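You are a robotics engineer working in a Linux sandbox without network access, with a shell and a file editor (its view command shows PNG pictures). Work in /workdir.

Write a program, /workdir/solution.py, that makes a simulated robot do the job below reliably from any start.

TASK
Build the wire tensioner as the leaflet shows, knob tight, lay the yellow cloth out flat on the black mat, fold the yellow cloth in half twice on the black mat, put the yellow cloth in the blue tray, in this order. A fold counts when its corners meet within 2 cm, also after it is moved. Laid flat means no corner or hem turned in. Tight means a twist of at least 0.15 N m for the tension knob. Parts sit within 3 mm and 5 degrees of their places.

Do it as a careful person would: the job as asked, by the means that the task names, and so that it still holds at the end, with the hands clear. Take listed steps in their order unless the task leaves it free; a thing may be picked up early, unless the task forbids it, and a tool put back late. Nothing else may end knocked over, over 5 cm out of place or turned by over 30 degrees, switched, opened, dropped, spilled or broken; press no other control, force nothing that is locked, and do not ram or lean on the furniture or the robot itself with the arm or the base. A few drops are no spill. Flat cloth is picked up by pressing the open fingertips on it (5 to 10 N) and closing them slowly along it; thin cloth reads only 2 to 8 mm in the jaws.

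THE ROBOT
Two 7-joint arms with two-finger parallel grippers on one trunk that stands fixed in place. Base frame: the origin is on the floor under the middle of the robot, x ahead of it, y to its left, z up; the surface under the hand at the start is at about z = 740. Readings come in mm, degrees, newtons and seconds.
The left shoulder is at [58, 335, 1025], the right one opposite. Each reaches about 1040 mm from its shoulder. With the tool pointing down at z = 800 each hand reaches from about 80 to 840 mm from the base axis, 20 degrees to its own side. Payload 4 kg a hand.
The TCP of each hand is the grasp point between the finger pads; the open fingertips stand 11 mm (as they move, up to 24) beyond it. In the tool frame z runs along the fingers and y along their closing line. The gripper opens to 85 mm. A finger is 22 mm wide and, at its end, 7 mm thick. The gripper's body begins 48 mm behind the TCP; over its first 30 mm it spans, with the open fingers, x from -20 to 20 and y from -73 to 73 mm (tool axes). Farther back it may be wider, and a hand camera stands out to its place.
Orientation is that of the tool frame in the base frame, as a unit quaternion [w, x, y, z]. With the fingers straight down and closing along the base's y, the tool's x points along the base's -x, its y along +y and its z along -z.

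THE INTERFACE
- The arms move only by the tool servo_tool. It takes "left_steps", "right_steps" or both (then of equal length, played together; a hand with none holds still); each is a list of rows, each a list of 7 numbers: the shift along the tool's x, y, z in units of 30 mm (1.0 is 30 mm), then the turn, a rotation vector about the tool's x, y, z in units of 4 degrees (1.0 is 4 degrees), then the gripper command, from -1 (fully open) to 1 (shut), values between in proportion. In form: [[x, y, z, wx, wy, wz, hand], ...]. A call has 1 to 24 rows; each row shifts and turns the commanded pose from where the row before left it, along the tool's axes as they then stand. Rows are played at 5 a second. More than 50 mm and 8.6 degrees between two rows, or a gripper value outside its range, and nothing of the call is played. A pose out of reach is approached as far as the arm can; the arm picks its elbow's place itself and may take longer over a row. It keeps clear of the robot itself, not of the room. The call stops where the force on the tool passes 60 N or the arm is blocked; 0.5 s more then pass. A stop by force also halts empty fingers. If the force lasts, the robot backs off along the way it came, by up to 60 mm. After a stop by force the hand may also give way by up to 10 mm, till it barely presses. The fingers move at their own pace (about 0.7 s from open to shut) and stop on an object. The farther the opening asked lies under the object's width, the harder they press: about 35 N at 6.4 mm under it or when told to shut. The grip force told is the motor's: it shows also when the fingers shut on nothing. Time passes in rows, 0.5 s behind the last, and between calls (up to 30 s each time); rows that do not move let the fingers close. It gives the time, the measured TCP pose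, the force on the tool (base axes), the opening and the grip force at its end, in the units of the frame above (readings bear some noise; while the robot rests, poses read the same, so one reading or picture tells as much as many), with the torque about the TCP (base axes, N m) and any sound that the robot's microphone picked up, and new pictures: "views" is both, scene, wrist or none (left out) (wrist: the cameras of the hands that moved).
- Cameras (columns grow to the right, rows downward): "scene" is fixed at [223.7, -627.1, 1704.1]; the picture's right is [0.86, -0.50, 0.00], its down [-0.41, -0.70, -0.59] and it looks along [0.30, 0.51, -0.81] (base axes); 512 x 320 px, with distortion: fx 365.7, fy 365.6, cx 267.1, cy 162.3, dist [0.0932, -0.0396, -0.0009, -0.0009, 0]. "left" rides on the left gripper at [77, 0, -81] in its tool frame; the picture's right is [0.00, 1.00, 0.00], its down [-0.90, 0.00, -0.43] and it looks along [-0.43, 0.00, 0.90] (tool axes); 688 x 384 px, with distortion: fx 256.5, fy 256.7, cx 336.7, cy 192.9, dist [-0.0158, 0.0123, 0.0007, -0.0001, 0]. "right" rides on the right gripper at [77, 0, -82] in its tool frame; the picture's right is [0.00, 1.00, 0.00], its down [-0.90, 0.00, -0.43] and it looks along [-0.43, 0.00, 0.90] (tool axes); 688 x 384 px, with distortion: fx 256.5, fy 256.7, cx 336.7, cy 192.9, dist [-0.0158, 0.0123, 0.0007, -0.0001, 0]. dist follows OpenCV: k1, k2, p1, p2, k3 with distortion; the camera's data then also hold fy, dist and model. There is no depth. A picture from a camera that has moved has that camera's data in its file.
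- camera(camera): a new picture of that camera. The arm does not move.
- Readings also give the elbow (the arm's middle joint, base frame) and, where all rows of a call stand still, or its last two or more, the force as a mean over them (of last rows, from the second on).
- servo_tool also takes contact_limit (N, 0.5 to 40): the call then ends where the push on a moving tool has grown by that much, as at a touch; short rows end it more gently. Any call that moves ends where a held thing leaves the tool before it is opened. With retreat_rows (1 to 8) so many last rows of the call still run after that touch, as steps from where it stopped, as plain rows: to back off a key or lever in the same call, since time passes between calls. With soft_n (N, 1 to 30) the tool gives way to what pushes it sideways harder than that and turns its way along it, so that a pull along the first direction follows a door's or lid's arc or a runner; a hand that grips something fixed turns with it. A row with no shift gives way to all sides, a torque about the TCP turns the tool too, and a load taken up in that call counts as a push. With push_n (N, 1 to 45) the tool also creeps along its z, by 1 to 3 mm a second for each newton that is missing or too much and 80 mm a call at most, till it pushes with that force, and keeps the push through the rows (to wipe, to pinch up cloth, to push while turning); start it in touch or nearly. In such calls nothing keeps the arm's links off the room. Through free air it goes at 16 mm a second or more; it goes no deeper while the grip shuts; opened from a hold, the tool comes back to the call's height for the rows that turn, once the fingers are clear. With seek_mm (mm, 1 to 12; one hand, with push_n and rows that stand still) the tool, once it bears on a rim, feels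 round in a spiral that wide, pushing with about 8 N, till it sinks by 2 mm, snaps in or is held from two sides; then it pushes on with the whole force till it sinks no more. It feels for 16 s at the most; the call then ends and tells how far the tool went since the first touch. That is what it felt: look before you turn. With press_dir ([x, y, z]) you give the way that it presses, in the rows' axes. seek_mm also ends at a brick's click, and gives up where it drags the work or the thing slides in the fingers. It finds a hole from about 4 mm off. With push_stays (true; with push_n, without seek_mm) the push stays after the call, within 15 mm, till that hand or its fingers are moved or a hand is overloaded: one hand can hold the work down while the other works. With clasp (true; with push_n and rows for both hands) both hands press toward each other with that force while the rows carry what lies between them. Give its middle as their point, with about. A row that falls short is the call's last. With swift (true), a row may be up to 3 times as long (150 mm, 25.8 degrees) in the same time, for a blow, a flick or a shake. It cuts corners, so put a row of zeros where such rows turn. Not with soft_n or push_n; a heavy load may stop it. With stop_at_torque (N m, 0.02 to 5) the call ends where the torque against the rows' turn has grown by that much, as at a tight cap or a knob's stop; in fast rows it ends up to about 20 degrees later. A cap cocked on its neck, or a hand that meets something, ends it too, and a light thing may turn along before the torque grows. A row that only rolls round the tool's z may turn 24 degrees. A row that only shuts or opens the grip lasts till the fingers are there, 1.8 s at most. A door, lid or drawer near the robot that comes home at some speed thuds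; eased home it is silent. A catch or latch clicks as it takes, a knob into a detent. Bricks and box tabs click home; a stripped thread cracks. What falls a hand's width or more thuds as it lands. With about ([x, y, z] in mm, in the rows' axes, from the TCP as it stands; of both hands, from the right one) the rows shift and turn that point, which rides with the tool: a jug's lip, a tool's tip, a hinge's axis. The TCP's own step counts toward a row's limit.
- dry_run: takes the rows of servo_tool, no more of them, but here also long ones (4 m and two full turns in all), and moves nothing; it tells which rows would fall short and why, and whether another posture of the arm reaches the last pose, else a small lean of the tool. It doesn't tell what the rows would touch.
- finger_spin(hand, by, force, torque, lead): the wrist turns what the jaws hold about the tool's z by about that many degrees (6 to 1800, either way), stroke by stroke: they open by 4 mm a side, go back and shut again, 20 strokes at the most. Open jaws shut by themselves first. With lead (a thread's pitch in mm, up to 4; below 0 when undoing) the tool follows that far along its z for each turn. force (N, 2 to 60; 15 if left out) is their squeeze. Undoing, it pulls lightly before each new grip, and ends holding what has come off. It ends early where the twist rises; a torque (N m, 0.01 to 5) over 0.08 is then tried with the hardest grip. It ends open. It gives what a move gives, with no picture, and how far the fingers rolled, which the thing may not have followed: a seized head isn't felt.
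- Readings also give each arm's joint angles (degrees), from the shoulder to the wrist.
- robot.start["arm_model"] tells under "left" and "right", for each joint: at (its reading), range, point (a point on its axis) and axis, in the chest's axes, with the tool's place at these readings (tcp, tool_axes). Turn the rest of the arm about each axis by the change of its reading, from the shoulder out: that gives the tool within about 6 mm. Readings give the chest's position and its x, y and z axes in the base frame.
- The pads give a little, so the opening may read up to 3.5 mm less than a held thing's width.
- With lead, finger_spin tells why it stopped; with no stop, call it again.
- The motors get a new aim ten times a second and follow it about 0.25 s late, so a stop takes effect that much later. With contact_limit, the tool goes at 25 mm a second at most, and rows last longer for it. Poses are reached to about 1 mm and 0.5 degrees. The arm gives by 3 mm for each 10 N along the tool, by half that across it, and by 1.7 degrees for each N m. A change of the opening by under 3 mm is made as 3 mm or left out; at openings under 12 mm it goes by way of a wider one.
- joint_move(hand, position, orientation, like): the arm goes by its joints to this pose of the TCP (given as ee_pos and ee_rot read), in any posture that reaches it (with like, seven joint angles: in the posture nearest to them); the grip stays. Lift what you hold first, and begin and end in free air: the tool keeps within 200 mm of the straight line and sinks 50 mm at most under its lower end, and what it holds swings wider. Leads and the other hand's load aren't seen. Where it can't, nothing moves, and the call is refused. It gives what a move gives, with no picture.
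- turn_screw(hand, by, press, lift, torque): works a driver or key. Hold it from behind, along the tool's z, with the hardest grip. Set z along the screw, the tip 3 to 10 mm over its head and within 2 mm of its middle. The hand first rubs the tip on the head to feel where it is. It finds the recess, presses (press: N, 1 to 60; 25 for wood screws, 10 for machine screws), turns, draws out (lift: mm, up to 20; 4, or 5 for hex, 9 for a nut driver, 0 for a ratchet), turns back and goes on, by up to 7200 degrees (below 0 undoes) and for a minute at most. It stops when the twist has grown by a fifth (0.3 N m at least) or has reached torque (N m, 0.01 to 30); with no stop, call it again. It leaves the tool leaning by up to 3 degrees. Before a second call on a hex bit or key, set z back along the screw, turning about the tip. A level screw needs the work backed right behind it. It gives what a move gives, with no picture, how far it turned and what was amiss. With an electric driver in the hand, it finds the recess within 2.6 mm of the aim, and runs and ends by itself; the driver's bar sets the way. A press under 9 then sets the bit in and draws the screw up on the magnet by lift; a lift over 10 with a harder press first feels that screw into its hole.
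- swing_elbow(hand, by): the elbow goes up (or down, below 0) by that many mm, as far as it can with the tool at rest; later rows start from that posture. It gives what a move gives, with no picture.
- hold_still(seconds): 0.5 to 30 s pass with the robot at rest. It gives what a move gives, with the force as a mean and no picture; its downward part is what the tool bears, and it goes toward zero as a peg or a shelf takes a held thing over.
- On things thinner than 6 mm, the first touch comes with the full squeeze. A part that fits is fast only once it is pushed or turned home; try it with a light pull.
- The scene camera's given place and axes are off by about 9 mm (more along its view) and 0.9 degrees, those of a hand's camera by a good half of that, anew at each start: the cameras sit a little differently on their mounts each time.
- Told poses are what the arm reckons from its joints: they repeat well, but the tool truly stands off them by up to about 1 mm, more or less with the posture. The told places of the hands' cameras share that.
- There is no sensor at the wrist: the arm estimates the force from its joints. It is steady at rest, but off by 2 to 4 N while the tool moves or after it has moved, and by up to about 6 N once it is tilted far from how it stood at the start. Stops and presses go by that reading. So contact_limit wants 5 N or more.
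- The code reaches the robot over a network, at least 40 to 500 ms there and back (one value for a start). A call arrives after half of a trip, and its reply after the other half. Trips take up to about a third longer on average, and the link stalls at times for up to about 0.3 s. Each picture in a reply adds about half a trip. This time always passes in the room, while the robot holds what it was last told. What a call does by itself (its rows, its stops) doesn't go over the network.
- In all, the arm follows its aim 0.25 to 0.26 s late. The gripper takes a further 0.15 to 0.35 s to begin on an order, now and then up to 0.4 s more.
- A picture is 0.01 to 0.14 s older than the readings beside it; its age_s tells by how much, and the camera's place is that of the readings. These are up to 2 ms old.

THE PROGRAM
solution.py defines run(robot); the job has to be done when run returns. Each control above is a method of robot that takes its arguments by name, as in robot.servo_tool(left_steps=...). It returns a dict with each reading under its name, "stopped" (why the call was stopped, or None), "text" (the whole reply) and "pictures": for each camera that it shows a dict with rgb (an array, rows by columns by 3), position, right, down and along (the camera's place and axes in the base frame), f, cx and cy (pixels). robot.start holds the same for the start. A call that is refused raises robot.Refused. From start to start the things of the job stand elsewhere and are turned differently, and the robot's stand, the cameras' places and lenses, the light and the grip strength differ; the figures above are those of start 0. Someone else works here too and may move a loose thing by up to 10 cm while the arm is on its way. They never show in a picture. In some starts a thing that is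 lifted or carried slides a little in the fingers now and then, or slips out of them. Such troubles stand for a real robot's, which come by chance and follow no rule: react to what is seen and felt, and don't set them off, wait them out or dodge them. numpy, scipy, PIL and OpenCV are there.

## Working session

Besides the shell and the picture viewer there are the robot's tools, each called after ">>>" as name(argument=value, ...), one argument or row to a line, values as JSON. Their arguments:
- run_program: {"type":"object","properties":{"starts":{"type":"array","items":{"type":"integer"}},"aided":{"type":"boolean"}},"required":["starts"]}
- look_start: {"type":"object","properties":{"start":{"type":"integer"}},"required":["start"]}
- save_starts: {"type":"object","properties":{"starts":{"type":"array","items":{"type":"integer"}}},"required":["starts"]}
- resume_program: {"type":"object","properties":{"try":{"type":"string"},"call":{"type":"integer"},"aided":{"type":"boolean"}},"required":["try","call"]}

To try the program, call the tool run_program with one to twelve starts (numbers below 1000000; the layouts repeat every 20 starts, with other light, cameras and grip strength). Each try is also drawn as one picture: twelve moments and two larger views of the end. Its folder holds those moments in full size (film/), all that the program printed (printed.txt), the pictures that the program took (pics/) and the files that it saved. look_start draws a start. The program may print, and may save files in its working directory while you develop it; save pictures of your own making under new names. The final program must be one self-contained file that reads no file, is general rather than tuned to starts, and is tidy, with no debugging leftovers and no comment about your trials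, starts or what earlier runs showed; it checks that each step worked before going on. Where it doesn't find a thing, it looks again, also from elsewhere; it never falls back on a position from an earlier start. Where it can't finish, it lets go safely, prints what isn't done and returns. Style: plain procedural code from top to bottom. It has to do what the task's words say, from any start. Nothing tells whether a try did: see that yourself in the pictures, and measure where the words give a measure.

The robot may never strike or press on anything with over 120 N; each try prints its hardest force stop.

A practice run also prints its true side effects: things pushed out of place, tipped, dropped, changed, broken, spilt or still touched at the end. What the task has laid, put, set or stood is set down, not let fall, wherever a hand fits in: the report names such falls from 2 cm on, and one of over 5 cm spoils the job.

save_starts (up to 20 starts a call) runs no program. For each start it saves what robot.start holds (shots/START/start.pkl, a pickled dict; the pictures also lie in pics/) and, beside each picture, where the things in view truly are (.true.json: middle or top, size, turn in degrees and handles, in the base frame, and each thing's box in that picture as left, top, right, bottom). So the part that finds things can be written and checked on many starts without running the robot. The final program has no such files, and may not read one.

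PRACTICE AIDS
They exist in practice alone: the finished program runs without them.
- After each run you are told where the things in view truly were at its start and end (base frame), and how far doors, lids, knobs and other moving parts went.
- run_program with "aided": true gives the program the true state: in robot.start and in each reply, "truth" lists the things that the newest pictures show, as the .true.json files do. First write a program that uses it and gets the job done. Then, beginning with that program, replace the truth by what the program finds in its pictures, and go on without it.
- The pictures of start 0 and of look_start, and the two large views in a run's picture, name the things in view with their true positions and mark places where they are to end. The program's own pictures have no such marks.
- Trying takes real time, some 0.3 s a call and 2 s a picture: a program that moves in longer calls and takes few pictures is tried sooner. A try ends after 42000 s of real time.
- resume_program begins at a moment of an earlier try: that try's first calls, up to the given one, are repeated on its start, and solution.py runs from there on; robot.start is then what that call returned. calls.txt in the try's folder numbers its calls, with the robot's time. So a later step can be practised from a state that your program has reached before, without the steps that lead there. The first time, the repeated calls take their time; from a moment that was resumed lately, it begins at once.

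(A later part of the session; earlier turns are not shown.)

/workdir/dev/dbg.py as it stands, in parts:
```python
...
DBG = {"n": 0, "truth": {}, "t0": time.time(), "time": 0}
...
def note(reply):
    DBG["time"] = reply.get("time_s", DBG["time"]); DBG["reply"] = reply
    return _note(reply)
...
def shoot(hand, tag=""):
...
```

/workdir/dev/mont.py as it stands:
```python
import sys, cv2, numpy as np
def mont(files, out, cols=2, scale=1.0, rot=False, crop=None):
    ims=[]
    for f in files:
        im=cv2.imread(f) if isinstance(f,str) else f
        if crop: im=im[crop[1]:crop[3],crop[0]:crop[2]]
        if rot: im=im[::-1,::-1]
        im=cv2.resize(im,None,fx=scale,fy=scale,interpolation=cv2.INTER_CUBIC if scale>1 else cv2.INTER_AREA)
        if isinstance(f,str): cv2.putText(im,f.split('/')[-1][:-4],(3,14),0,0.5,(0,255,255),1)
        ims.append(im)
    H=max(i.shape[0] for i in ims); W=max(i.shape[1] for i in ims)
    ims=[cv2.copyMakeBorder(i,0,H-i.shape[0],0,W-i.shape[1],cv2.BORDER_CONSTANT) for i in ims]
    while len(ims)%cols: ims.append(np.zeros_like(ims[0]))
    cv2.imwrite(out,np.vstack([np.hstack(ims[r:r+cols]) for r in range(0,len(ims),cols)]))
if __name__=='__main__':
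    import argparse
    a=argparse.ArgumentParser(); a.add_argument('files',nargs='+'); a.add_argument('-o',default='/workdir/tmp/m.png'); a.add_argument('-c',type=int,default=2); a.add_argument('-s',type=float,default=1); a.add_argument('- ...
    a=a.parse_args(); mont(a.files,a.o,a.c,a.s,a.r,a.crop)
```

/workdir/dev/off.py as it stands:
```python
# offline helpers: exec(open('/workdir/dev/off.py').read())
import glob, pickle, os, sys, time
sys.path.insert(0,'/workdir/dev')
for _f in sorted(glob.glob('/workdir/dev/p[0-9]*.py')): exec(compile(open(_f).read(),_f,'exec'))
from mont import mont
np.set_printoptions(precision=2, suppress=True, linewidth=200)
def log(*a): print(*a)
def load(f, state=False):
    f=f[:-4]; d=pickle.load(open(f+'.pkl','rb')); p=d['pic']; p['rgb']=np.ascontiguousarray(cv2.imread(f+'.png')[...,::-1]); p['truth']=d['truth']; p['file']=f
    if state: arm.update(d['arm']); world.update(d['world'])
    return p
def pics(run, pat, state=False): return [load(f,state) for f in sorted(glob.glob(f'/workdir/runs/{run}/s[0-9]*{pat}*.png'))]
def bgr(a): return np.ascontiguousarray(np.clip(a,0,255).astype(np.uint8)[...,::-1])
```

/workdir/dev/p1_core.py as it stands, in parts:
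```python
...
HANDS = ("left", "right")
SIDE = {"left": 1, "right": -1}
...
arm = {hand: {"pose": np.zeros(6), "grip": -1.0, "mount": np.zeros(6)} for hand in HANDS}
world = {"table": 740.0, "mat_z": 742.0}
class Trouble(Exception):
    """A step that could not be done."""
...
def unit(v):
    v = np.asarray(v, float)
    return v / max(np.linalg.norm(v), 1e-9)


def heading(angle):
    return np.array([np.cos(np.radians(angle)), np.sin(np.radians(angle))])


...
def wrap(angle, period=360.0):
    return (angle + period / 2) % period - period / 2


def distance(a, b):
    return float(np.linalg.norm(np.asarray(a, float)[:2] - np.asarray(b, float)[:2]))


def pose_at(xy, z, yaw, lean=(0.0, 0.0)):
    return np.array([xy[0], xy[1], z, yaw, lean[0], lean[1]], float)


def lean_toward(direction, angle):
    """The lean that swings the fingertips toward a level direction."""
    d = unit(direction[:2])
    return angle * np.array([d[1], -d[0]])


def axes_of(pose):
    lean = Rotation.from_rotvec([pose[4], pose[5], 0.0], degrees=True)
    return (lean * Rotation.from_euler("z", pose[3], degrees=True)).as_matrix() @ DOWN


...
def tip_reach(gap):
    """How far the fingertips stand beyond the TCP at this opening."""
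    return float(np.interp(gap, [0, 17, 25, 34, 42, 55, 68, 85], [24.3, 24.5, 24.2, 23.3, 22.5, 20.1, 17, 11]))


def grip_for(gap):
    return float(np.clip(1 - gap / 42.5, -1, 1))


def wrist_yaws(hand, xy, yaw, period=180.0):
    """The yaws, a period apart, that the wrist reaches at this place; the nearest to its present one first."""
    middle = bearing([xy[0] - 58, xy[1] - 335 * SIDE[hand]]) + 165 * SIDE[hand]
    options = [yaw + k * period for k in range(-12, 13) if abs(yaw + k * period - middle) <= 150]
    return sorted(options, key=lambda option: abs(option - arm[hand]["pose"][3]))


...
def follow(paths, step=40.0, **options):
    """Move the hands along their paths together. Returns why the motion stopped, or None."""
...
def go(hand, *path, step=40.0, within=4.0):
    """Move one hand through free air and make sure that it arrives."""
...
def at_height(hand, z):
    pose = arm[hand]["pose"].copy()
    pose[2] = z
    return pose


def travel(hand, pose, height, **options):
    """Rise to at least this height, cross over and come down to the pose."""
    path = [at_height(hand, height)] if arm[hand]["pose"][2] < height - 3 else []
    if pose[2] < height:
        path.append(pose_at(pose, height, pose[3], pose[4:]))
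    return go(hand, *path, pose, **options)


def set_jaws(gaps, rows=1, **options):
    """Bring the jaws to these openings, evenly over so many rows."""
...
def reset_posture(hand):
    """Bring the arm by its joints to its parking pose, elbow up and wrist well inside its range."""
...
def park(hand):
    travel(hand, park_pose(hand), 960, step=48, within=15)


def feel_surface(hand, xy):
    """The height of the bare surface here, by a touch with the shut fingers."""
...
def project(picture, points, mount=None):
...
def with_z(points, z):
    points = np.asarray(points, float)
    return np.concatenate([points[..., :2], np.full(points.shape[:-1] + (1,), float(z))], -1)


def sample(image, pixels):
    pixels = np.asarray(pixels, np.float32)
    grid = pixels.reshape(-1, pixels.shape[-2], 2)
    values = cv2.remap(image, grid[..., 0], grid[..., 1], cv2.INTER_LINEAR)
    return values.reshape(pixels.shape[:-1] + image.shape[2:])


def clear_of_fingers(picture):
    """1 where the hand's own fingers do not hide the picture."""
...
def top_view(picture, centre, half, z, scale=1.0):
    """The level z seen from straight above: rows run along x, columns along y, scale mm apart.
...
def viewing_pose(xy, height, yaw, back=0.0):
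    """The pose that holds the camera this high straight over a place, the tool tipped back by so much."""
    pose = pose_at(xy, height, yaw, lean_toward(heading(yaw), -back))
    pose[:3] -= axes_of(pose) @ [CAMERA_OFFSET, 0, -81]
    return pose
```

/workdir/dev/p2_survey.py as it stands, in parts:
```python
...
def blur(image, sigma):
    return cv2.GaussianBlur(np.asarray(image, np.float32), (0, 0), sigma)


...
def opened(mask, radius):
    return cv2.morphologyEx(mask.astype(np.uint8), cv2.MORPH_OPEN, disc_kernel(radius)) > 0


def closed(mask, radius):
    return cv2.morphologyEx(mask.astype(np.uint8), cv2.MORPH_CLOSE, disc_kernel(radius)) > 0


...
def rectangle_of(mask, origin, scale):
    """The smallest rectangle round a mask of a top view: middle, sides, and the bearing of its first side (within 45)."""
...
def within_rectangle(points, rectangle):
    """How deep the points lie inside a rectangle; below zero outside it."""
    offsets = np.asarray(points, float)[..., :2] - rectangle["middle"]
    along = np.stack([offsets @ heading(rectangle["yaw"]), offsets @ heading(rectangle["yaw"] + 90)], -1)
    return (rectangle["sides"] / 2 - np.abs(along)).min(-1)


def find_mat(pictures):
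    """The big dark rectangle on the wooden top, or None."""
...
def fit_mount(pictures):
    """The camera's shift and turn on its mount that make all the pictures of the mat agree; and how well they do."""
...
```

View /workdir/tmp/m.png

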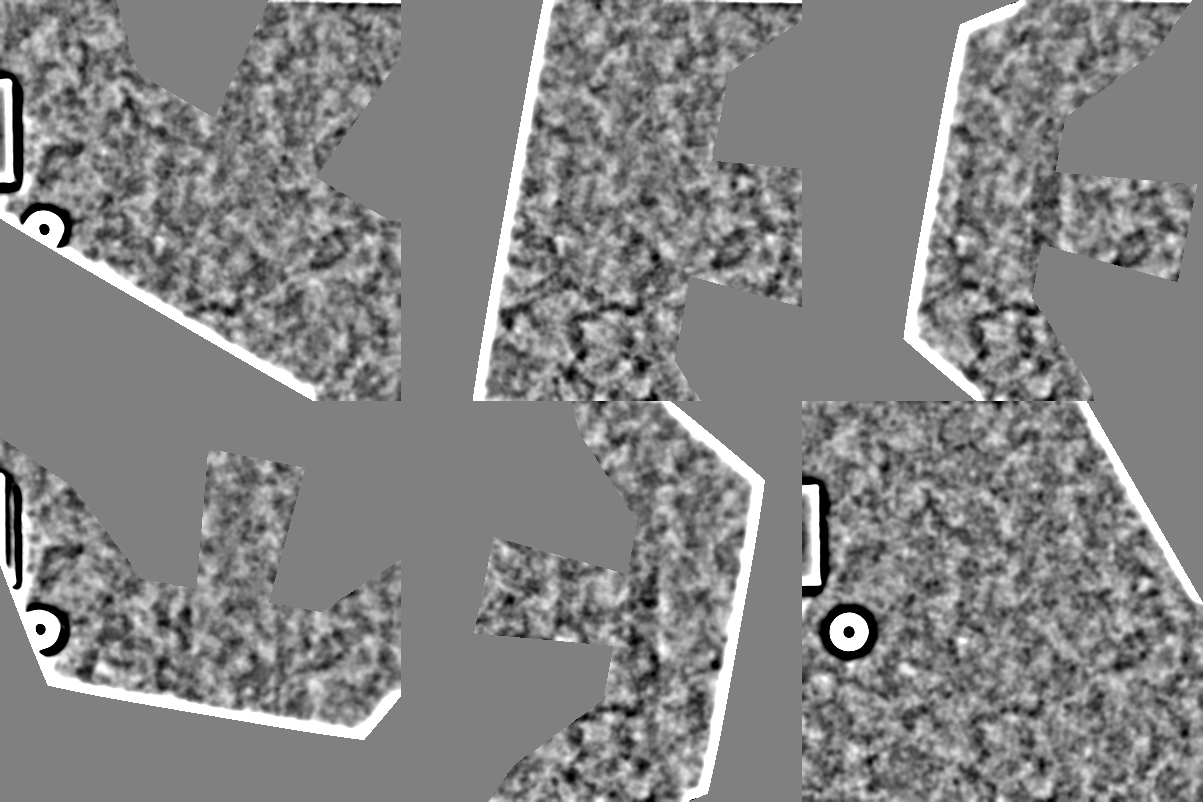

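```bash
cd /workdir/dev && cat > p3_parts.py <<'EOF'


# ---------------------------------------------------------------- seeing the tensioner's parts

PARTS = {
    "pressure disc": {"radius": 19.0, "height": 8.0},
    "felt pad": {"radius": 17.0, "height": 10.0},
    "buffer sleeve": {"radius": 11.0, "height": 22.0},
    "thrust collar": {"radius": 13.0, "height": 9.0},
    "tension knob": {"radius": 16.5, "height": 16.0},
}
LEAFLET_ORDER = ["pressure disc", "felt pad", "felt pad", "pressure disc", "buffer sleeve", "thrust collar", "tension knob"]
HOLE_RADIUS = 4.7


def edge_field(rgb, valid, sigma):
    """Each pixel's edge as a complex number: twice the edge's bearing, and a length near 1 for any clear edge."""
    tones = blur(np.log(rgb + 12), sigma)
    down, across = np.gradient(tones, axis=(0, 1))
    field = ((down + 1j * across) ** 2).sum(-1)
    return field / (np.abs(field) + 0.002) * ndimage.binary_erosion(valid, iterations=2)


def ring_response(field, radius):
    """How fully a circle of this radius, round each pixel, runs along edges."""
    span = np.arange(-int(radius) - 3, int(radius) + 4)
    offset = span[:, None] + 1j * span[None, :]
    weight = np.exp(-0.5 * ((np.abs(offset) - radius) / 0.8) ** 2)
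    kernel = weight / weight.sum() * np.exp(2j * np.angle(offset))
    return sum(cv2.filter2D(np.float32(part(field)), -1, np.float32(part(kernel))) for part in (np.real, np.imag))


def colour_fits(kind, colour, wood):
    """Whether a colour can be that of this part, judged against the wooden top in the same light."""
    red, green, blue = np.log((colour + 4) / (wood + 4))
    warmth, yellowness = red - green, green - blue
    if kind == "buffer sleeve":
        return warmth > 0.3
    if kind == "thrust collar":
        return -0.25 < warmth < 0.3 and yellowness > 0.25
    if kind == "tension knob":
        return warmth < -0.2 and yellowness < -0.15 and green < -0.1
    if kind == "felt pad":
        return warmth < -0.15 and green > 0.15 and yellowness > -0.36
    return warmth < -0.2 and green > -0.25 and yellowness < -0.25


def wood_colour(rgb, valid):
    warm = valid & (np.log((rgb[..., 0] + 4) / (rgb[..., 2] + 4)) > 0.4)
    return np.median(rgb[warm], axis=0) if warm.sum() > 200 else world["wood"]


def parts_in(picture, centre, half, kinds=tuple(PARTS), least=0.4):
    """The parts that lie flat near a place in this picture, the clearest first."""
    found = []
    for kind in kinds:
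        radius = PARTS[kind]["radius"]
        rgb, valid, origin = top_view(picture, centre, half, world["table"] + PARTS[kind]["height"])
        field = edge_field(rgb, valid, 0.8)
        rim, hole = ring_response(field, radius), ring_response(field, HOLE_RADIUS)
        score = 0.6 * rim + 0.4 * hole
        peaks = (score > least) & (rim > 0.25) & (hole > 0.2) & (score == ndimage.maximum_filter(score, 15))
        wood = wood_colour(rgb, valid)
        for spot in np.argwhere(peaks):
            face = spot + (radius + HOLE_RADIUS) / 2 * heading(np.arange(0, 360, 15)).T
            colour = np.median(sample(rgb, face[:, ::-1]), axis=0)
            found.append({"kind": kind, "xy": origin + spot, "score": float(score[tuple(spot)]), "rim": rim[tuple(spot)], "hole": hole[tuple(spot)], "rel": np.log((colour + 4) / (wood + 4)), "fits": colour_fits(kind, colour, wood)})
    return sorted(found, key=lambda part: -part["score"])
EOF
cat >> off.py <<'EOF'
import json
def start_pic(i,h='right'):
    s=pickle.load(open(f'/workdir/shots/{i}/start.pkl','rb')); p=dict(s['pictures'][h]); p.update(hand=h,gap=85.,file=f'shots/{i}')
    T={}
    for x in json.load(open(f'/workdir/shots/{i}/pics/000_{h}.true.json'))['things']: T.setdefault(x['name'],[]).append(x)
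    p['truth']=T; return p
EOF
cat > t_parts.py <<'EOF'
exec(open('/workdir/dev/off.py').read())
world['wood']=np.array([130,90,55.])
P=[start_pic(i) for i in sorted(int(x) for x in os.listdir('/workdir/shots'))]
for r in ['006_start9','006_start14','006_start2','006_start11']: P+=pics(r,'survey')+pics(r,'close')
good={k:[] for k in PARTS}; bad={k:[] for k in PARTS}
for p in P:
    tr=[(k,np.array(t['centre'])) for k in PARTS for t in p['truth'].get(k,[])]
    for f in parts_in(p,(500,-330),330,least=0.35):
        d=[(distance(c,f['xy']),k) for k,c in tr]; d,k=min(d) if d else (99,None)
        rel=f['rel']; row=[f['score'],f['rim'],f['hole'],rel[0]-rel[1],rel[1]-rel[2],rel[1],f['fits']]
        if d<14 and k==f['kind']: good[k].append(row)
        else: bad[f['kind']].append((row,k if d<20 else None,p['file'][-25:],f['xy']))
for k in PARTS:
    g=np.array(good[k],float); print(k,len(g),'fits',g[:,-1].mean()); print(np.percentile(g[:,:-1],[0,5,50,95,100],axis=0))
    b=[x for x in bad[k] if x[0][-1]]; print('  bad fitting',len(b),'of',len(bad[k]))
    for x in sorted(b,key=lambda x:-x[0][0])[:5]: print('    ',np.array(x[0][:-1]),*x[1:])
EOF
time python3 t_parts.py
```

```text
pressure disc 81 fits 1.0
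[[ 0.35  0.4   0.27 -0.42 -0.41 -0.  ]
 [ 0.63  0.52  0.75 -0.3  -0.35  0.25]
 [ 0.92  0.92  0.92 -0.27 -0.31  0.51]
 [ 0.96  0.96  0.98 -0.24 -0.28  0.85]
 [ 0.99  0.98  0.99 -0.22 -0.27  0.95]]
  bad fitting 33 of 176
     [ 0.89  0.87  0.92 -0.31 -0.36  0.69] felt pad shots/17 [ 458. -400.]
     [ 0.82  0.74  0.93 -0.26 -0.27  0.72] felt pad s/006_start2/s026_r_close [ 724. -216.]
     [ 0.81  0.72  0.94 -0.26 -0.25  0.77] felt pad shots/2 [ 722. -217.]
     [ 0.8   0.7   0.95 -0.24 -0.27  0.61] felt pad /006_start2/s020_r_survey [ 721. -220.]
     [ 0.8   0.72  0.92 -0.29 -0.33 -0.18] tension knob shots/19 [ 501. -259.]
felt pad 82 fits 0.975609756097561
[[ 0.37  0.47  0.23 -0.31 -0.36 -0.21]
 [ 0.6   0.52  0.72 -0.27 -0.28  0.57]
 [ 0.94  0.95  0.93 -0.23 -0.2   0.76]
 [ 0.96  0.96  0.96 -0.21 -0.17  0.88]
 [ 0.96  0.97  0.97 -0.13 -0.05  0.94]]
  bad fitting 84 of 193
     [ 0.92  0.93  0.9  -0.23 -0.19  0.66] felt pad shots/7 [ 446. -449.]
     [ 0.91  0.86  0.97 -0.28 -0.31  0.81] pressure disc s/006_start9/s024_r_close [ 578. -379.]
     [ 0.89  0.83  0.98 -0.24 -0.29  0.85] pressure disc 006_start14/s021_r_survey [ 593. -340.]
     [ 0.89  0.84  0.97 -0.24 -0.28  0.85] pressure disc 006_start14/s021_r_survey [ 576. -414.]
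     [ 0.89  0.85  0.95 -0.28 -0.32  0.78] pressure disc s/006_start9/s023_r_close [ 578. -376.]
buffer sleeve 43 fits 1.0
[[ 0.37  0.37  0.38  0.5  -0.08 -0.56]
 [ 0.78  0.68  0.89  0.52 -0.07 -0.33]
 [ 0.89  0.85  0.94  0.59 -0.04 -0.15]
 [ 0.92  0.89  0.97  0.65 -0.   -0.03]
 [ 0.92  0.89  0.98  0.69  0.    0.  ]]
  bad fitting 7 of 103
     [ 0.52  0.66  0.3   0.45 -0.17 -0.69] None /006_start11/s027_r_close [ 780. -452.]
     [ 0.45  0.28  0.7   0.38 -0.14 -0.37] None s/006_start9/s024_r_close [ 794. -250.]
     [ 0.45  0.5   0.38  0.53  0.01 -0.86] None /006_start11/s024_r_close [ 504. -211.]
     [ 0.44  0.31  0.65  0.34 -0.17 -0.36] None s/006_start9/s023_r_close [ 789. -274.]
     [ 0.41  0.52  0.26  0.34 -0.18 -0.45] None /006_start9/s020_r_survey [ 763. -307.]
thrust collar 33 fits 0.8484848484848485
[[ 0.36  0.4   0.3  -0.26 -0.15  0.12]
 [ 0.6   0.52  0.6  -0.24  0.04  0.17]
 [ 0.88  0.87  0.9  -0.04  0.53  0.36]
 [ 0.95  0.94  0.97  0.    0.58  0.85]
 [ 0.96  0.95  0.98  0.02  0.6   0.86]]
  bad fitting 1 of 100
     [0.71 0.67 0.77 0.01 0.5  0.13] thrust collar shots/7 [ 580. -459.]
tension knob 45 fits 0.8666666666666667
[[ 0.44  0.39  0.21 -0.3  -0.36 -1.17]
 [ 0.45  0.6   0.26 -0.29 -0.36 -0.9 ]
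 [ 0.83  0.79  0.9  -0.27 -0.33 -0.4 ]
 [ 0.87  0.84  0.95 -0.21 -0.27 -0.02]
 [ 0.87  0.85  0.95 -0.14 -0.21  0.12]]
  bad fitting 8 of 236
     [ 0.6   0.58  0.63 -0.26 -0.26 -0.79] None /006_start9/s021_r_survey [ 798. -643.]
     [ 0.57  0.53  0.64 -0.27 -0.3  -0.68] None 006_start11/s022_r_survey [ 746. -517.]
     [ 0.53  0.47  0.62 -0.26 -0.3  -0.63] None shots/15 [ 730. -642.]
     [ 0.48  0.45  0.54 -0.26 -0.3  -0.68] None shots/11 [ 741. -555.]
     [ 0.43  0.29  0.64 -0.21 -0.23 -0.26] None 006_start11/s021_r_survey [ 785. -432.]
real	0m30.908s
user	0m29.405s
sys	0m2.521s
```

```bash
cd /workdir/dev && cat >> off.py <<'EOF'
def calib(r):
    for h in HANDS: arm[h]['mount']=np.zeros(6)
    world['mat']=find_mat(pics(r,'wide'))
    for h in HANDS: arm[h]['mount']=fit_mount(pics(r,h[0]+'_cal')+pics(r,h[0]+'_wide'))[0]
EOF
python3 - <<'EOF'
exec(open('/workdir/dev/off.py').read())
ims=[]
for r in ['006_start11','006_start2']:
    calib(r); F=pics(r,'foot'); c=np.array(F[0]['truth']['tensioner foot'][0]['centre'])
    for p in F:
        uv=project(p,c).astype(int); x0=max(0,uv[0]-90); y0=max(0,uv[1]-100)
        ims.append(cv2.resize(bgr(p['rgb'][y0:y0+180,x0:x0+180]),None,fx=2.6,fy=2.6,interpolation=cv2.INTER_CUBIC))
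    # hub height by agreement of circle centres between the views
    for z in (752,756,758,760,762,764):
        out=[]
        for p in F:
            rgb,valid,o=top_view(p,c,40,z,0.25); g=blur(np.log(rgb+12),2); gy,gx=np.gradient(g,axis=(0,1)); f=((gy+1j*gx)**2).sum(-1); f/=np.abs(f)+0.002
            best=max((ring_response(f,R*4).max(),R) for R in (20,21,22,23,24)); s=ring_response(f,best[1]*4)
            out.append((best[1],o+np.array(np.unravel_index(s.argmax(),s.shape))*0.25))
        print(r,z,c,out)
mont(ims,'/workdir/tmp/m.png',3)
EOF
```

```text
006_start11 752 [ 377. -185.  793.] [(23, array([ 380. , -185.5])), (23, array([ 375.5 , -186.25])), (22, array([ 377.75, -183.75]))]
006_start11 756 [ 377. -185.  793.] [(22, array([ 378.75, -184.75])), (22, array([ 376.  , -185.25])), (22, array([ 378.  , -183.75]))]
006_start11 758 [ 377. -185.  793.] [(22, array([ 378.25, -184.25])), (22, array([ 376.5, -184.5])), (22, array([ 378.  , -183.75]))]
006_start11 760 [ 377. -185.  793.] [(22, array([ 377.75, -184.  ])), (22, array([ 377., -184.])), (21, array([ 378.  , -183.75]))]
006_start11 762 [ 377. -185.  793.] [(22, array([ 377. , -183.5])), (22, array([ 377.25, -183.5 ])), (21, array([ 378.  , -183.75]))]
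006_start11 764 [ 377. -185.  793.] [(21, array([ 376.5 , -183.25])), (21, array([ 377.5 , -182.75])), (21, array([ 378.  , -183.75]))]
006_start2 752 [ 730. -352.  791.] [(23, array([ 732.5 , -353.75])), (23, array([ 728.25, -354.75])), (22, array([ 730.  , -353.25]))]
006_start2 756 [ 730. -352.  791.] [(22, array([ 731.25, -353.  ])), (22, array([ 728.75, -353.5 ])), (22, array([ 730., -353.]))]
006_start2 758 [ 730. -352.  791.] [(22, array([ 730.5 , -352.75])), (22, array([ 729.25, -352.75])), (22, array([ 730., -353.]))]
006_start2 760 [ 730. -352.  791.] [(22, array([ 730. , -352.5])), (22, array([ 729.5 , -352.25])), (21, array([ 730.  , -352.75]))]
006_start2 762 [ 730. -352.  791.] [(22, array([ 729.25, -352.  ])), (22, array([ 730. , -351.5])), (21, array([ 730.  , -352.75]))]
006_start2 764 [ 730. -352.  791.] [(21, array([ 728.5 , -351.75])), (21, array([ 730., -351.])), (21, array([ 730.  , -352.75]))]
```

View /workdir/tmp/m.png

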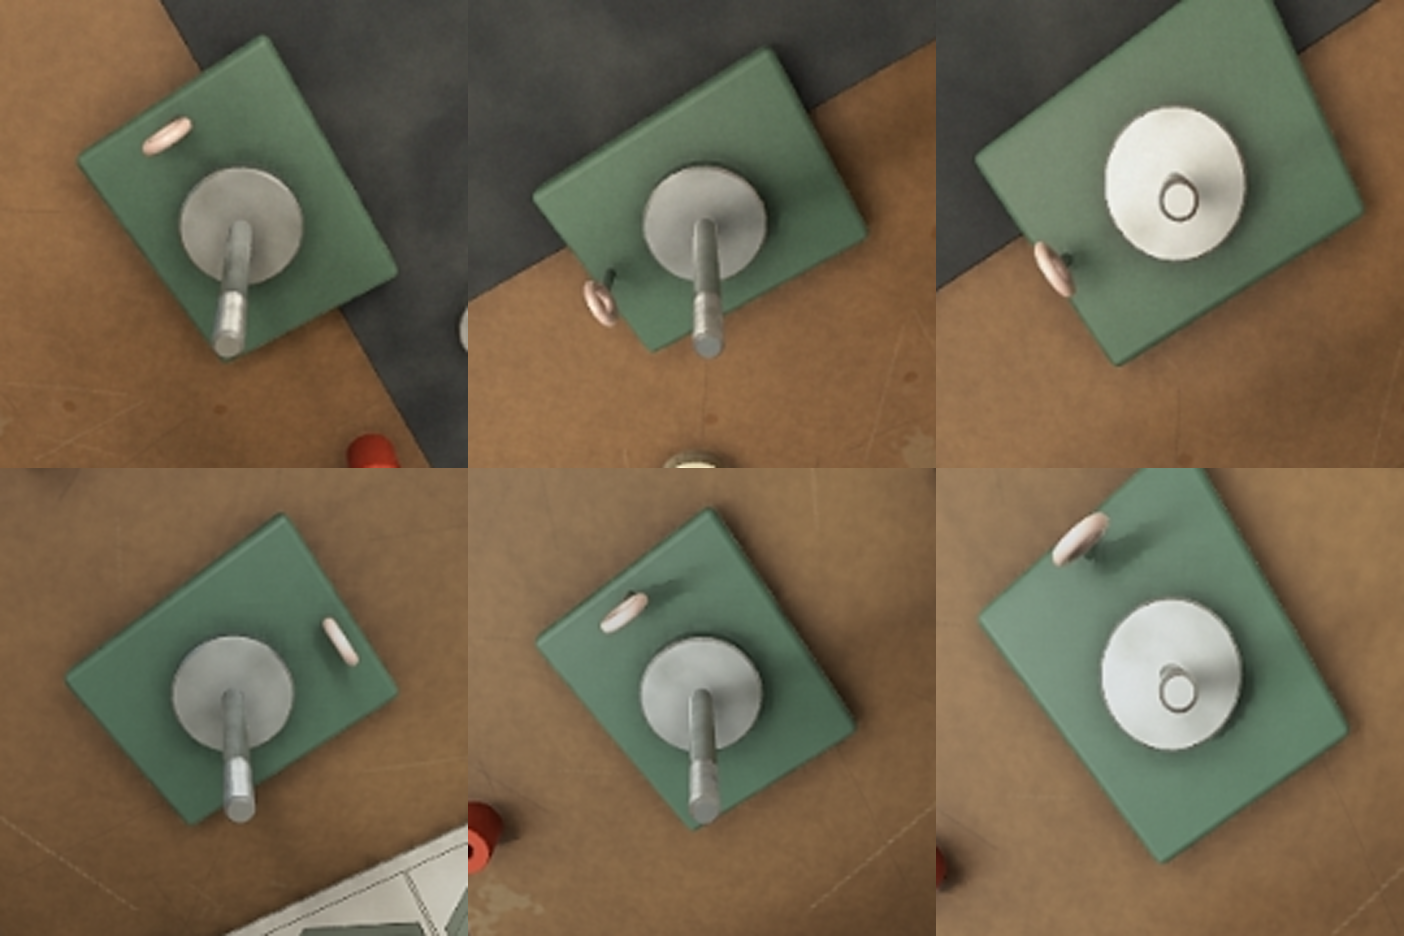

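```bash
cd /workdir/dev && python3 - <<'EOF'
s=open('p3_parts.py').read()
i=s.index('def colour_fits'); 
s=s[:i]+'''def kind_by_colour(colour, wood):
    """The parts that can have this colour, judged against the wooden top in the same light."""
    red, green, blue = np.log((colour + 4) / (wood + 4))
    warmth, yellowness = red - green, green - blue
    if warmth > 0.3:
        return ["buffer sleeve"]
    if yellowness > 0.0 and green > -0.3:
        return ["thrust collar"]
    if warmth > -0.1:
        return []
    pale = ["felt pad", "pressure disc"] if yellowness > -0.26 else ["pressure disc", "felt pad"]
    return pale if green > 0.2 else ["pressure disc", "tension knob"] if green > -0.3 else ["tension knob"]


def wood_colour(rgb, valid):
    warm = valid & (np.log((rgb[..., 0] + 4) / (rgb[..., 2] + 4)) > 0.4)
    if warm.sum() > 1500:
        world["wood"] = np.median(rgb[warm], axis=0)
    return world["wood"]


def fit_circle(picture, centre, radius, play, radius_play, normal=(0.0, 0.0, 1.0)):
    """The circle near a given one that runs best along edges in the picture: its centre, its radius and how well (0 to 1)."""
    first = unit(np.cross([0.0, 1.0, 0.0], normal))
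    plane = np.array([first, np.cross(normal, first)])
    spokes = heading(np.arange(0, 360, 5)).T
    span = min(1.5 * play + radius_play + 1, radius - 0.5)
    radii = radius + np.arange(-span, 1.5 * play + radius_play + 1, 0.1)
    pixels = project(picture, centre + (spokes @ plane)[:, None] * radii[None, :, None])
    tones = sample(np.log(picture["rgb"].astype(np.float32) + 12), pixels)
    edges = np.linalg.norm(ndimage.gaussian_filter1d(tones, 3, axis=1, order=1, mode="nearest"), axis=-1)
    edges /= edges.max(1, keepdims=True) + 0.002
    best, coarse = np.array([0.0, 0.0, radius]), 0.5
    for reach, stride in (([play, play, radius_play], coarse), ([coarse, coarse, min(coarse, radius_play)], 0.1)):
        grid = np.meshgrid(*[b + np.arange(-r, r + stride / 2, stride) for b, r in zip(best, reach)])
        tries = np.stack(grid, -1).reshape(-1, 3)
        along = tries[:, :2] @ spokes.T
        hits = along + np.sqrt(np.maximum(tries[:, 2:] ** 2 - (tries[:, :2] ** 2).sum(1)[:, None] + along ** 2, 0))
        index = np.clip(np.round((hits - radii[0]) / 0.1).astype(int), 0, len(radii) - 1)
        scores = edges[np.arange(len(spokes)), index].mean(1)
        best = tries[scores.argmax()]
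    return centre + best[:2] @ plane, best[2], float(scores.max())


def surface_under(xy):
    return world["mat_z"] if within_rectangle(xy, world["mat"]) > 0 else world["table"]


def parts_in(picture, centre, half):
    """The parts that lie flat near a place in this picture, the clearest first."""
    found = []
    for kind, shape in PARTS.items():
        rgb, valid, origin = top_view(picture, centre, half, world["table"] + shape["height"])
        field = edge_field(rgb, valid, 0.8)
        rim, hole = ring_response(field, shape["radius"]), ring_response(field, HOLE_RADIUS)
        score = 0.6 * rim + 0.4 * hole
        wood = wood_colour(rgb, valid)
        for spot in np.argwhere((score > 0.62) & (hole > 0.5) & (score == ndimage.maximum_filter(score, 15))):
            face = spot + (shape["radius"] + HOLE_RADIUS) / 2 * heading(np.arange(0, 360, 15)).T
            kinds = kind_by_colour(np.median(sample(rgb, face[:, ::-1]), axis=0), wood)
            if kind in kinds:
                top = with_z(origin + spot, surface_under(origin + spot) + shape["height"])
                top, radius, _ = fit_circle(picture, top, shape["radius"], 2.0, 2.5)
                doubt = 0.15 * abs(radius - shape["radius"]) + 0.06 * kinds.index(kind)
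                found.append({"kind": kind, "top": top, "radius": radius, "score": float(score[tuple(spot)]) - doubt})
    return distinct(found)


def distinct(parts):
    kept = []
    for part in sorted(parts, key=lambda part: -part["score"]):
        if all(distance(part["top"], other["top"]) > 20 for other in kept):
            kept.append(part)
    return kept


def foot_in(picture, centre, half):
    """The green plate of the tensioner's foot in this picture, or None. Its yaw is that of its long side."""
    rgb, valid, origin = top_view(picture, centre, half, world["table"] + PLATE_HEIGHT)
    wood = wood_colour(rgb, valid)
    red, green, blue = np.moveaxis(np.log((blur(rgb, 1.0) + 4) / (wood + 4)), -1, 0)
    labels, count = ndimage.label(opened(valid & (green - red > 0.43) & (2 * green - red - blue > 0.22), 2))
    for label in range(1, count + 1):
        region = labels == label
        if not 4000 < region.sum() < 9500:
            continue
        plate = rectangle_of(region, origin, 1.0)
        if plate["sides"][1] > plate["sides"][0]:
            plate.update(sides=plate["sides"][::-1], yaw=plate["yaw"] + 90)
        if np.abs(plate["sides"] - PLATE_SIDES).max() < 12:
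            return plate
    return None
'''
s=s.replace("HOLE_RADIUS = 4.7\n","HOLE_RADIUS = 4.7\nPLATE_SIDES = np.array([100.0, 80.0])\nPLATE_HEIGHT, HUB_HEIGHT, STUD_HEIGHT = 12.0, 20.0, 103.0\nHUB_RADIUS, STUD_RADIUS = 22.0, 3.7\n")
open('p3_parts.py','w').write(s)
EOF
cat > t_parts.py <<'EOF'
exec(open('/workdir/dev/off.py').read())
world['wood']=np.array([130,90,55.])
def check(p,quiet=False):
    tr=[(k,np.array(t['centre'])) for k in PARTS for t in p['truth'].get(k,[])]
    F=parts_in(p,(500,-330),330); out=[]
    for f in F:
        d,k=min([(distance(c,f['top']),k) for k,c in tr]+[(999,None)])
        if d>20 or k!=f['kind']: out.append(('WRONG',f['kind'],k if d<20 else None,f['top'][:2],round(f['score'],2),round(f['radius'],1)))
        else: R.setdefault(k,[]).append((f['radius'],f['score'],d))
    m=clear_of_fingers(p)
    for k,c in tr:
        if sample(m,project(p,c+np.array([[0,0,0],[20,20,0],[-20,20,0],[20,-20,0],[-20,-20,0]]))).min()>0.9 and not any(distance(c,f['top'])<20 for f in F): out.append(('MISS',k,c))
    ft=foot_in(p,(500,-330),330); t=p['truth'].get('tensioner foot')
    if ft is not None and t: R.setdefault('foot',[]).append((distance(ft['middle'],t[0]['centre']),wrap(ft['yaw']-t[0]['yaw'],180),*ft['sides']))
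    elif ft is not None: out.append('FALSE FOOT')
    elif t and sample(m,project(p,with_z(np.array(t[0]['centre'])[:2]+np.array([[0,0],[50,50],[-50,50],[50,-50],[-50,-50]]),750))).min()>0.9: out.append('NO FOOT')
    if out: print(p['file'][-28:],out)
R={}
for i in sorted(int(x) for x in os.listdir('/workdir/shots')):
    p=start_pic(i); world['mat']={'middle':np.array(p['truth']['black mat'][0]['top'][:2]),'sides':np.array([420,440.]),'yaw':0}; check(p)
for k,v in R.items(): print(k,len(v),np.percentile(v,[0,50,100],axis=0).T.tolist().__repr__()[:0],np.percentile(v,[0,50,100],axis=0).T.ravel())
R={}
for r in ['006_start9','006_start14','006_start2','006_start11']:
    calib(r)
    for p in pics(r,'survey')+pics(r,'close'): check(p)
    p=pics(r,'foot')[-1]; ft=foot_in(p,p['truth']['tensioner foot'][0]['centre'],100)
    hub=fit_circle(p,with_z(ft['middle'],760),22,3,1); print(ft,hub,fit_circle(p,with_z(hub[0],843),3.7,4,0.5),p['truth']['tensioner foot'][0]['centre'])
for k,v in R.items(): print(k,len(v),np.percentile(v,[0,50,100],axis=0).T.ravel())
EOF
time python3 t_parts.py
```

```text
shots/16 [('WRONG', 'pressure disc', 'tension knob', array([ 379.1, -293.7]), np.float64(0.62), np.float64(18.1))]
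shots/19 [('WRONG', 'pressure disc', 'tension knob', array([ 499.6, -258.6]), np.float64(0.66), np.float64(18.1)), 'NO FOOT']
felt pad 32  [16.6  17.25 18.    0.53  0.9   0.94  0.72  6.18 13.65]
pressure disc 30  [18.4  19.   19.7   0.62  0.86  0.98  0.63  5.28 11.  ]
thrust collar 14  [12.5  12.8  13.6   0.64  0.81  0.9   1.36  5.26 14.02]
tension knob 15  [16.2  16.5  17.3   0.65  0.78  0.85  1.    5.94 10.11]
foot 11  [ 0.09  5.19 12.21 -0.71 -0.01  0.51 93.86 97.75 99.99 74.76 77.5  82.84]
buffer sleeve 16  [ 8.   11.   11.4   0.33  0.84  0.9   1.36  6.29 10.89]
uns/006_start9/s019_r_survey ['NO FOOT']
uns/006_start9/s020_r_survey ['NO FOOT']Traceback (most recent call last):
  File "/workdir/dev/t_parts.py", line 27, in <module>
    hub=fit_circle(p,with_z(ft['middle'],760),22,3,1); print(ft,hub,fit_circle(p,with_z(hub[0],843),3.7,4,0.5),p['truth']['tensioner foot'][0]['centre'])
                            ~~^^^^^^^^^^
TypeError: 'NoneType' object is not subscriptable

real	0m23.143s
user	0m22.418s
sys	0m1.901s
```

```bash
cd /workdir/dev && python3 - <<'EOF'
exec(open('/workdir/dev/off.py').read())
world['wood']=np.array([130,90,55.])
P=[start_pic(i) for i in range(20)]
for r in ['006_start9','006_start14','006_start2','006_start11']: P+=pics(r,'survey')[:2]+pics(r,'foot')[-1:]
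A=[];M=[]
for p in P:
    t=p['truth'].get('tensioner foot')
    if not t: continue
    c=np.array(t[0]['centre'][:2]); y=t[0]['yaw']
    rgb,valid,o=top_view(p,(500,-330),330,752); wood=wood_colour(rgb,valid)
    pts=with_z([c+a*heading(y)+b*heading(y+90) for a in(-30,30) for b in (-25,25)],752); uv=project(p,pts)
    if sample(clear_of_fingers(p),uv).min()<0.9: continue
    col=np.log((np.median(sample(blur(p['rgb'],1),uv),0)+4)/(wood+4)); A.append([col[1]-col[0],2*col[1]-col[0]-col[2],col[1]-col[2]])
    m=np.array(p['truth']['black mat'][0]['top']); uv=project(p,m+np.array([[0,-150,0],[50,-150,0],[-50,-150,0]])); 
    if sample(clear_of_fingers(p),uv).min()>0.9:
        col=np.log((np.median(sample(blur(p['rgb'],1),uv),0)+4)/(wood+4)); M.append([col[1]-col[0],2*col[1]-col[0]-col[2],col[1]-col[2]])
print(np.percentile(A,[0,10,50,90,100],axis=0)); print(np.percentile(M,[0,10,50,90,100],axis=0))
EOF
```

```text
[[ 0.42  0.22 -0.22]
 [ 0.43  0.24 -0.22]
 [ 0.49  0.29 -0.2 ]
 [ 0.54  0.36 -0.17]
 [ 0.55  0.38 -0.15]]
[[ 0.28 -0.06 -0.35]
 [ 0.29 -0.04 -0.35]
 [ 0.31 -0.03 -0.34]
 [ 0.33 -0.01 -0.32]
 [ 0.33  0.01 -0.3 ]]
```

```bash
cd /workdir/dev && sed -i 's/(green - red > 0.43) & (2 \* green - red - blue > 0.22)/(green - red > 0.37) \& (2 * green - red - blue > 0.12)/' p3_parts.py && sed -i 's/^world = .*/world = {"table": 740.0, "mat_z": 742.0, "wood": np.array([130.0, 90.0, 55.0]), "parts": [], "foot": None}/' p1_core.py && cat >> p2_survey.py <<'EOF'


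def look_for_mat(hand):
    """Look down from high up, from one place after another, till the whole mat is seen."""
    pictures = []
    for x, y in ((520, -20), (520, 150), (400, -120), (620, 60)):
        go(hand, viewing_pose((x, y), 1200, 90 * SIDE[hand], 15), step=48, within=15)
        pictures.append(shoot(hand))
        world["mat"] = find_mat(pictures) if len(pictures) > 1 else None
        if world["mat"]:
            return pictures
    raise Trouble("the black mat was not found")


def calibrate(hand):
    """Find how the hand's camera sits on its mount, from several views of the bare mat."""
    pictures = []
    for shift in (20, 60):
        for x, height, yaw in ((-85, 165, 90), (85, 165, 90), (0, 95, 90), (0, 95, 15), (0, 165, 105), (0, 130, 195)):
            go(hand, pose_at(world["mat"]["middle"] + (x, shift), world["table"] + height, yaw * SIDE[hand]))
            pictures.append(shoot(hand))
        arm[hand]["mount"], spread = fit_mount(pictures)
        log("mount", hand, arm[hand]["mount"].round(2).tolist(), spread)
        if spread < 0.6:
            return
    raise Trouble("the %s hand's camera could not be checked against the mat" % hand)


def survey():
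    """Find the mat and its height, and calibrate both hand cameras on it."""
    for hand in HANDS:
        reset_posture(hand)
    pictures = look_for_mat("left")
    world["mat_z"] = feel_surface("left", world["mat"]["middle"]) + 0.3
    world["table"] = world["mat_z"] - 2
    arm["left"]["grip"] = -1.0
    calibrate("left")
    world["mat"] = find_mat(pictures) or world["mat"]
    park("left")
    calibrate("right")
    log("mat", world["mat"], world["mat_z"])
EOF
cat > p4_tensioner.py <<'EOF'


# ---------------------------------------------------------------- building the tensioner

def over_stud():
    """The TCP height at which a held part clears the stud."""
    return world["table"] + STUD_HEIGHT + 42


def remember(picture, centre, half):
    """Update the lists of loose parts and the foot's place from a picture."""
    seen = parts_in(picture, centre, half)
    world["foot"] = foot_in(picture, centre, half) or world["foot"]
    if world["foot"]:
        seen = [part for part in seen if distance(part["top"], world["foot"]["middle"]) > 30]
    world["parts"] = distinct(seen + world["parts"])
    return seen


def search_table(wide):
    """Look over the table beside the mat for the foot and the loose parts; if wide, over the mat and farther out too."""
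    spots = [(-90, -250), (90, -250), (90, -430), (-90, -430)]
    if wide:
        spots = [(0, 100), (0, -80)] + spots[:3] + [(60, -580), (-120, -580)] + spots[3:]
    world["parts"], tall = [], []
    arm["right"]["grip"] = -1.0
    for spot in spots:
        xy = world["mat"]["middle"] + spot
        travel("right", viewing_pose(xy, world["table"] + 330, -90, 15), over_stud() + 60, step=48, within=15)
        picture = shoot("right")
        remember(picture, xy + (0, -60), 300)
        rgb, valid, origin = top_view(picture, xy + (200, 0), 240, world["table"], 4.0)
        pale = valid & (rgb[..., 2] > 1.9 * world["wood"][2]) & (rgb[..., 0] > rgb[..., 2])
        tall.append(origin + 4.0 * np.argwhere(opened(closed(pale, 3), 9))[::5])
    tall = np.vstack(tall)
    world["leaflet"] = tall[tall[:, 0] > world["mat"]["middle"][0] + 100]
    log("search", [(p["kind"], p["top"][:2].round().tolist(), round(p["score"], 2)) for p in world["parts"]], world["foot"], len(world["leaflet"]))


def room_for_hand(xy, yaw, gap, low_things, tall_things):
    """The least distance from the fingers to low things, and from the hand's body and camera to tall ones."""
    room = 40.0
    shapes = [(low_things, (0, 0), (11, gap / 2 + 9)), (tall_things, (0, 0), (22, gap / 2 + 38)),
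              (tall_things, (0, 0), (42, 42)), (tall_things, (-65, 0), (35, 25))]
    for things, middle, half_sides in shapes:
        for points, radius in things:
            if len(points):
                offsets = np.atleast_2d(points)[:, :2] - xy[:2]
                local = np.column_stack([offsets @ heading(yaw), offsets @ heading(yaw + 90)]) - middle
                beyond = np.abs(local) - half_sides
                outside = np.linalg.norm(np.maximum(beyond, 0), axis=1) + np.minimum(beyond.max(1), 0)
                room = min(room, outside.min() - radius)
    return room


def foot_obstacles():
    """The foot's plate, and its stud and the two places where its eyelet may stand."""
    foot = world["foot"]
    along, across = heading(foot["yaw"]), heading(foot["yaw"] + 90)
    plate = [foot["middle"] + a * along + b * across for a in np.linspace(-50, 50, 7) for b in np.linspace(-40, 40, 6)]
    return [(plate, 2)], [([foot["middle"]], 8), ([foot["middle"] + 42 * along, foot["middle"] - 42 * along], 0)]


def picking_yaw(part, gap):
    """The yaw that leaves the most room round the hand at this part; of equally good ones, one that needs little turning."""
    low, tall = foot_obstacles()
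    low += [([other["top"]], other["radius"]) for other in world["parts"] if distance(other["top"], part["top"]) > 15]
    tall.append((world["leaflet"], -25))
    target = stacking_yaw()
    return max(wrist_yaws("right", part["top"], 0.0, 10.0),
               key=lambda yaw: min(room_for_hand(part["top"], yaw, gap, low, tall), 18) - 0.02 * abs(yaw - target))


def stacking_yaw():
    """A yaw that keeps the fingers off the foot's eyelet and the camera off the leaflet."""
    foot = world["foot"]
    options = [(yaw, off) for off in (-25, 0, 25) for yaw in wrist_yaws("right", foot["middle"], foot["yaw"] + off)]
    return max(options, key=lambda o: min(room_for_hand(foot["middle"], o[0], 55, [], [(world["leaflet"], -25)]), 25)
               - 0.05 * abs(o[0] + 80) - 0.15 * abs(o[1]))[0]


def inspect_part(part, gap):
    """Look at a part from straight above. Returns it as now seen, with the yaw to take it at, or None if it is gone."""
    for _ in range(3):
        yaw = picking_yaw(part, gap)
        travel("right", viewing_pose(part["top"][:2] - 10 * heading(yaw), over_stud() + 81, yaw), over_stud())
        world["parts"] = [other for other in world["parts"] if distance(other["top"], part["top"]) > 25]
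        seen = [other for other in remember(shoot("right"), part["top"], 150) if other["kind"] == part["kind"]]
        if not seen:
            return None
        before, part = part, min(seen, key=lambda other: distance(other["top"], part["top"]))
        if distance(part["top"], before["top"]) < 15:
            return dict(part, yaw=yaw)
    return None


def take_part(part, gap):
    """Grip a part low down by its rim and lift it. Returns where its top's middle lies in the tool frame, or None."""
    shape = PARTS[part["kind"]]
    floor = part["top"][2] - shape["height"]
    grasp = pose_at(part["top"], floor + 1.5 + tip_reach(2 * shape["radius"] - 2), part["yaw"])
    hover = pose_at(grasp, grasp[2] + shape["height"] + 6, grasp[3])
    travel("right", hover, over_stud(), within=1.5)
    again, _, quality = fit_circle(shoot("right"), part["top"], shape["radius"], 4.0, 0.0)
    log("hover", part["kind"], part["top"], part["radius"], again - part["top"], quality, arm["right"]["pose"] - hover)
    held = None
    if quality > 0.45 and distance(again, part["top"]) < 3:
        follow({"right": [grasp]}, 5, contact_limit=9)
        if arm["right"]["pose"][2] < grasp[2] + 2.5:
            set_jaws({"right": 0})
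            pose = arm["right"]["pose"]
            log("gripped", arm["right"]["gap"], pose - grasp, arm["right"]["force"])
            if -5 < arm["right"]["gap"] - 2 * shape["radius"] < 2:
                held = axes_of(pose).T @ (part["top"] - pose[:3]) * [1, 0, 1]
            else:
                set_jaws({"right": gap})
    go("right", at_height("right", over_stud()))
    return held


def fetch(kind):
    """Find a part of this kind and pick it up. Returns where its top's middle lies in the tool frame."""
    gap = 2 * PARTS[kind]["radius"] + 16
    searches = 0
    for _ in range(10):
        known = [part for part in world["parts"] if part["kind"] == kind]
        if not known:
            if searches == 2:
                break
            search_table(wide=searches > 0)
            searches += 1
            continue
        arm["right"]["grip"] = grip_for(gap)
        part = inspect_part(known[0], gap)
        held = take_part(part, gap) if part else None
        if held is not None:
            world["parts"] = [other for other in world["parts"] if distance(other["top"], part["top"]) > 15]
            return held
    raise Trouble("the %s could not be found and picked up" % kind)


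def locate_stud(yaw):
    """Look at the stud from straight above; keeps its top and its direction. Returns the picture."""
    for _ in range(4):
        aim = world["foot"]["middle"]
        travel("right", viewing_pose(aim - 14 * heading(yaw), over_stud() + 81, yaw), over_stud())
        picture = shoot("right")
        foot = foot_in(picture, aim, 190)
        if foot is None:
            go("right", viewing_pose(aim - 40 * heading(yaw), world["table"] + 340, yaw, 10), within=15)
            foot = foot_in(shoot("right"), aim, 260)
        world["foot"] = foot or world["foot"]
        if foot and distance(foot["middle"], aim) < 6:
            base = with_z(foot["middle"], world["table"] + PLATE_HEIGHT)
            lift = np.mean([surface_under(foot["middle"] + 35 * heading(a)) for a in range(0, 360, 30)]) - world["table"]
            top, radius, quality = fit_circle(picture, with_z(base, world["table"] + STUD_HEIGHT + min(2.0, 3 * lift)), STUD_RADIUS, 4.0, 0.3)
            log("stud", foot, top, radius, quality)
            if quality > 0.5:
                world["stud"] = top
                world["axis"] = unit(top - base) if lift > 0 else np.array([0.0, 0.0, 1.0])
                return picture
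    raise Trouble("the tensioner's foot was not found")


def held_as_seen(picture, kind, held):
    """Where the held part's top lies in the tool frame by this picture, or None if it is not where it was gripped."""
    axes, tcp = axes_of(picture["pose"]), picture["pose"][:3]
    top, radius, quality = fit_circle(picture, tcp + axes @ held, PARTS[kind]["radius"], 4.0, 0.0, -axes[:, 2])
    hole = fit_circle(picture, top, HOLE_RADIUS, 1.5, 1.0, -axes[:, 2])
    log("in hand", held, axes.T @ (top - tcp), quality, axes.T @ (hole[0] - tcp), hole[1:], arm["right"]["gap"])
    return axes.T @ (top - tcp) if quality > 0.4 else None


def pose_on_stud(point, depth, yaw):
    """The pose, with the tool along the stud, that puts a point of the tool frame this far down the stud's axis."""
    axis = world["axis"]
    pose = pose_at((0, 0), 0, yaw, lean_toward(-axis, np.degrees(np.arccos(min(axis[2], 1.0)))))
    pose[:3] = world["stud"] - depth * axis - axes_of(pose) @ point
    return pose


def depth_on_stud(point):
    pose = arm["right"]["pose"]
    return float((world["stud"] - pose[:3] - axes_of(pose) @ point) @ world["axis"])


def stack_part(kind, seat):
    """Thread a part of this kind on the stud and set it down on the stack, whose top is seat below the stud's."""
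    shape = PARTS[kind]
    held = fetch(kind)
    yaw = stacking_yaw()
    seen = held_as_seen(locate_stud(yaw), kind, held)
    under = held + [0, 0, shape["height"]]
    go("right", pose_on_stud(under, -12, yaw), pose_on_stud(under, -4, yaw), within=0.7)
    log("above", arm["right"]["pose"] - pose_on_stud(under, -4, yaw), arm["right"]["force"])
    shoot("right")
    stopped = follow({"right": [pose_on_stud(under, 8, yaw)]}, 2, contact_limit=6)
    log("enter", stopped, depth_on_stud(under), arm["right"]["force"])
    if kind == "tension knob":
        return under
    if stopped and depth_on_stud(under) < 4:
        reply = set_jaws({"right": 0}, 5, push_n=10, seek_mm=4)
        log("seek", reply["text"][:400], depth_on_stud(under))
    goal = min(seat + 0.5, 46 + under[2])
    stopped = follow({"right": [pose_on_stud(under, goal, yaw)]}, 5, contact_limit=8)
    log("down", stopped, depth_on_stud(under), seat, arm["right"]["force"])
    shoot("right")
    set_jaws({"right": 2 * shape["radius"] + 14})
    go("right", at_height("right", over_stud()))
    shoot("right")
EOF
cat > e6.py <<'EOF'
def run(robot):
    global bot
    bot=robot; note(robot.start)
    survey()
    search_table(False)
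    seat=STUD_HEIGHT-HUB_HEIGHT
    for kind in LEAFLET_ORDER:
        under=stack_part(kind,seat); seat-=PARTS[kind]['height']
    reply = set_jaws({"right": 0}, 5, push_n=8, seek_mm=3)
    log("seek", reply["text"][:600], depth_on_stud(under)); shoot('right')
    pickle.dump((arm,world),open('state.pkl','wb'))
    for k in range(4):
        r=note(bot.finger_spin(hand='right',by=1200,lead=1.25,torque=0.2))
        log({k:v for k,v in r.items() if 'left' not in k and 'chest' not in k and k!='text'},depth_on_stud(under)); shoot('right')
        log(DBG['truth'].get('tension knob'),DBG['truth'].get('tensioner foot'))
    go("right", at_height("right", over_stud()))
EOF
cat > mk.sh <<'EOF'
#!/bin/bash
cd /workdir/dev; cat p[0-9]*.py dbg.py "$@" > ../solution.py; python3 -m py_compile ../solution.py; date
EOF
chmod +x mk.sh; ./mk.sh e6.py
```

```text
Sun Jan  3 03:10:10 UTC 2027
```

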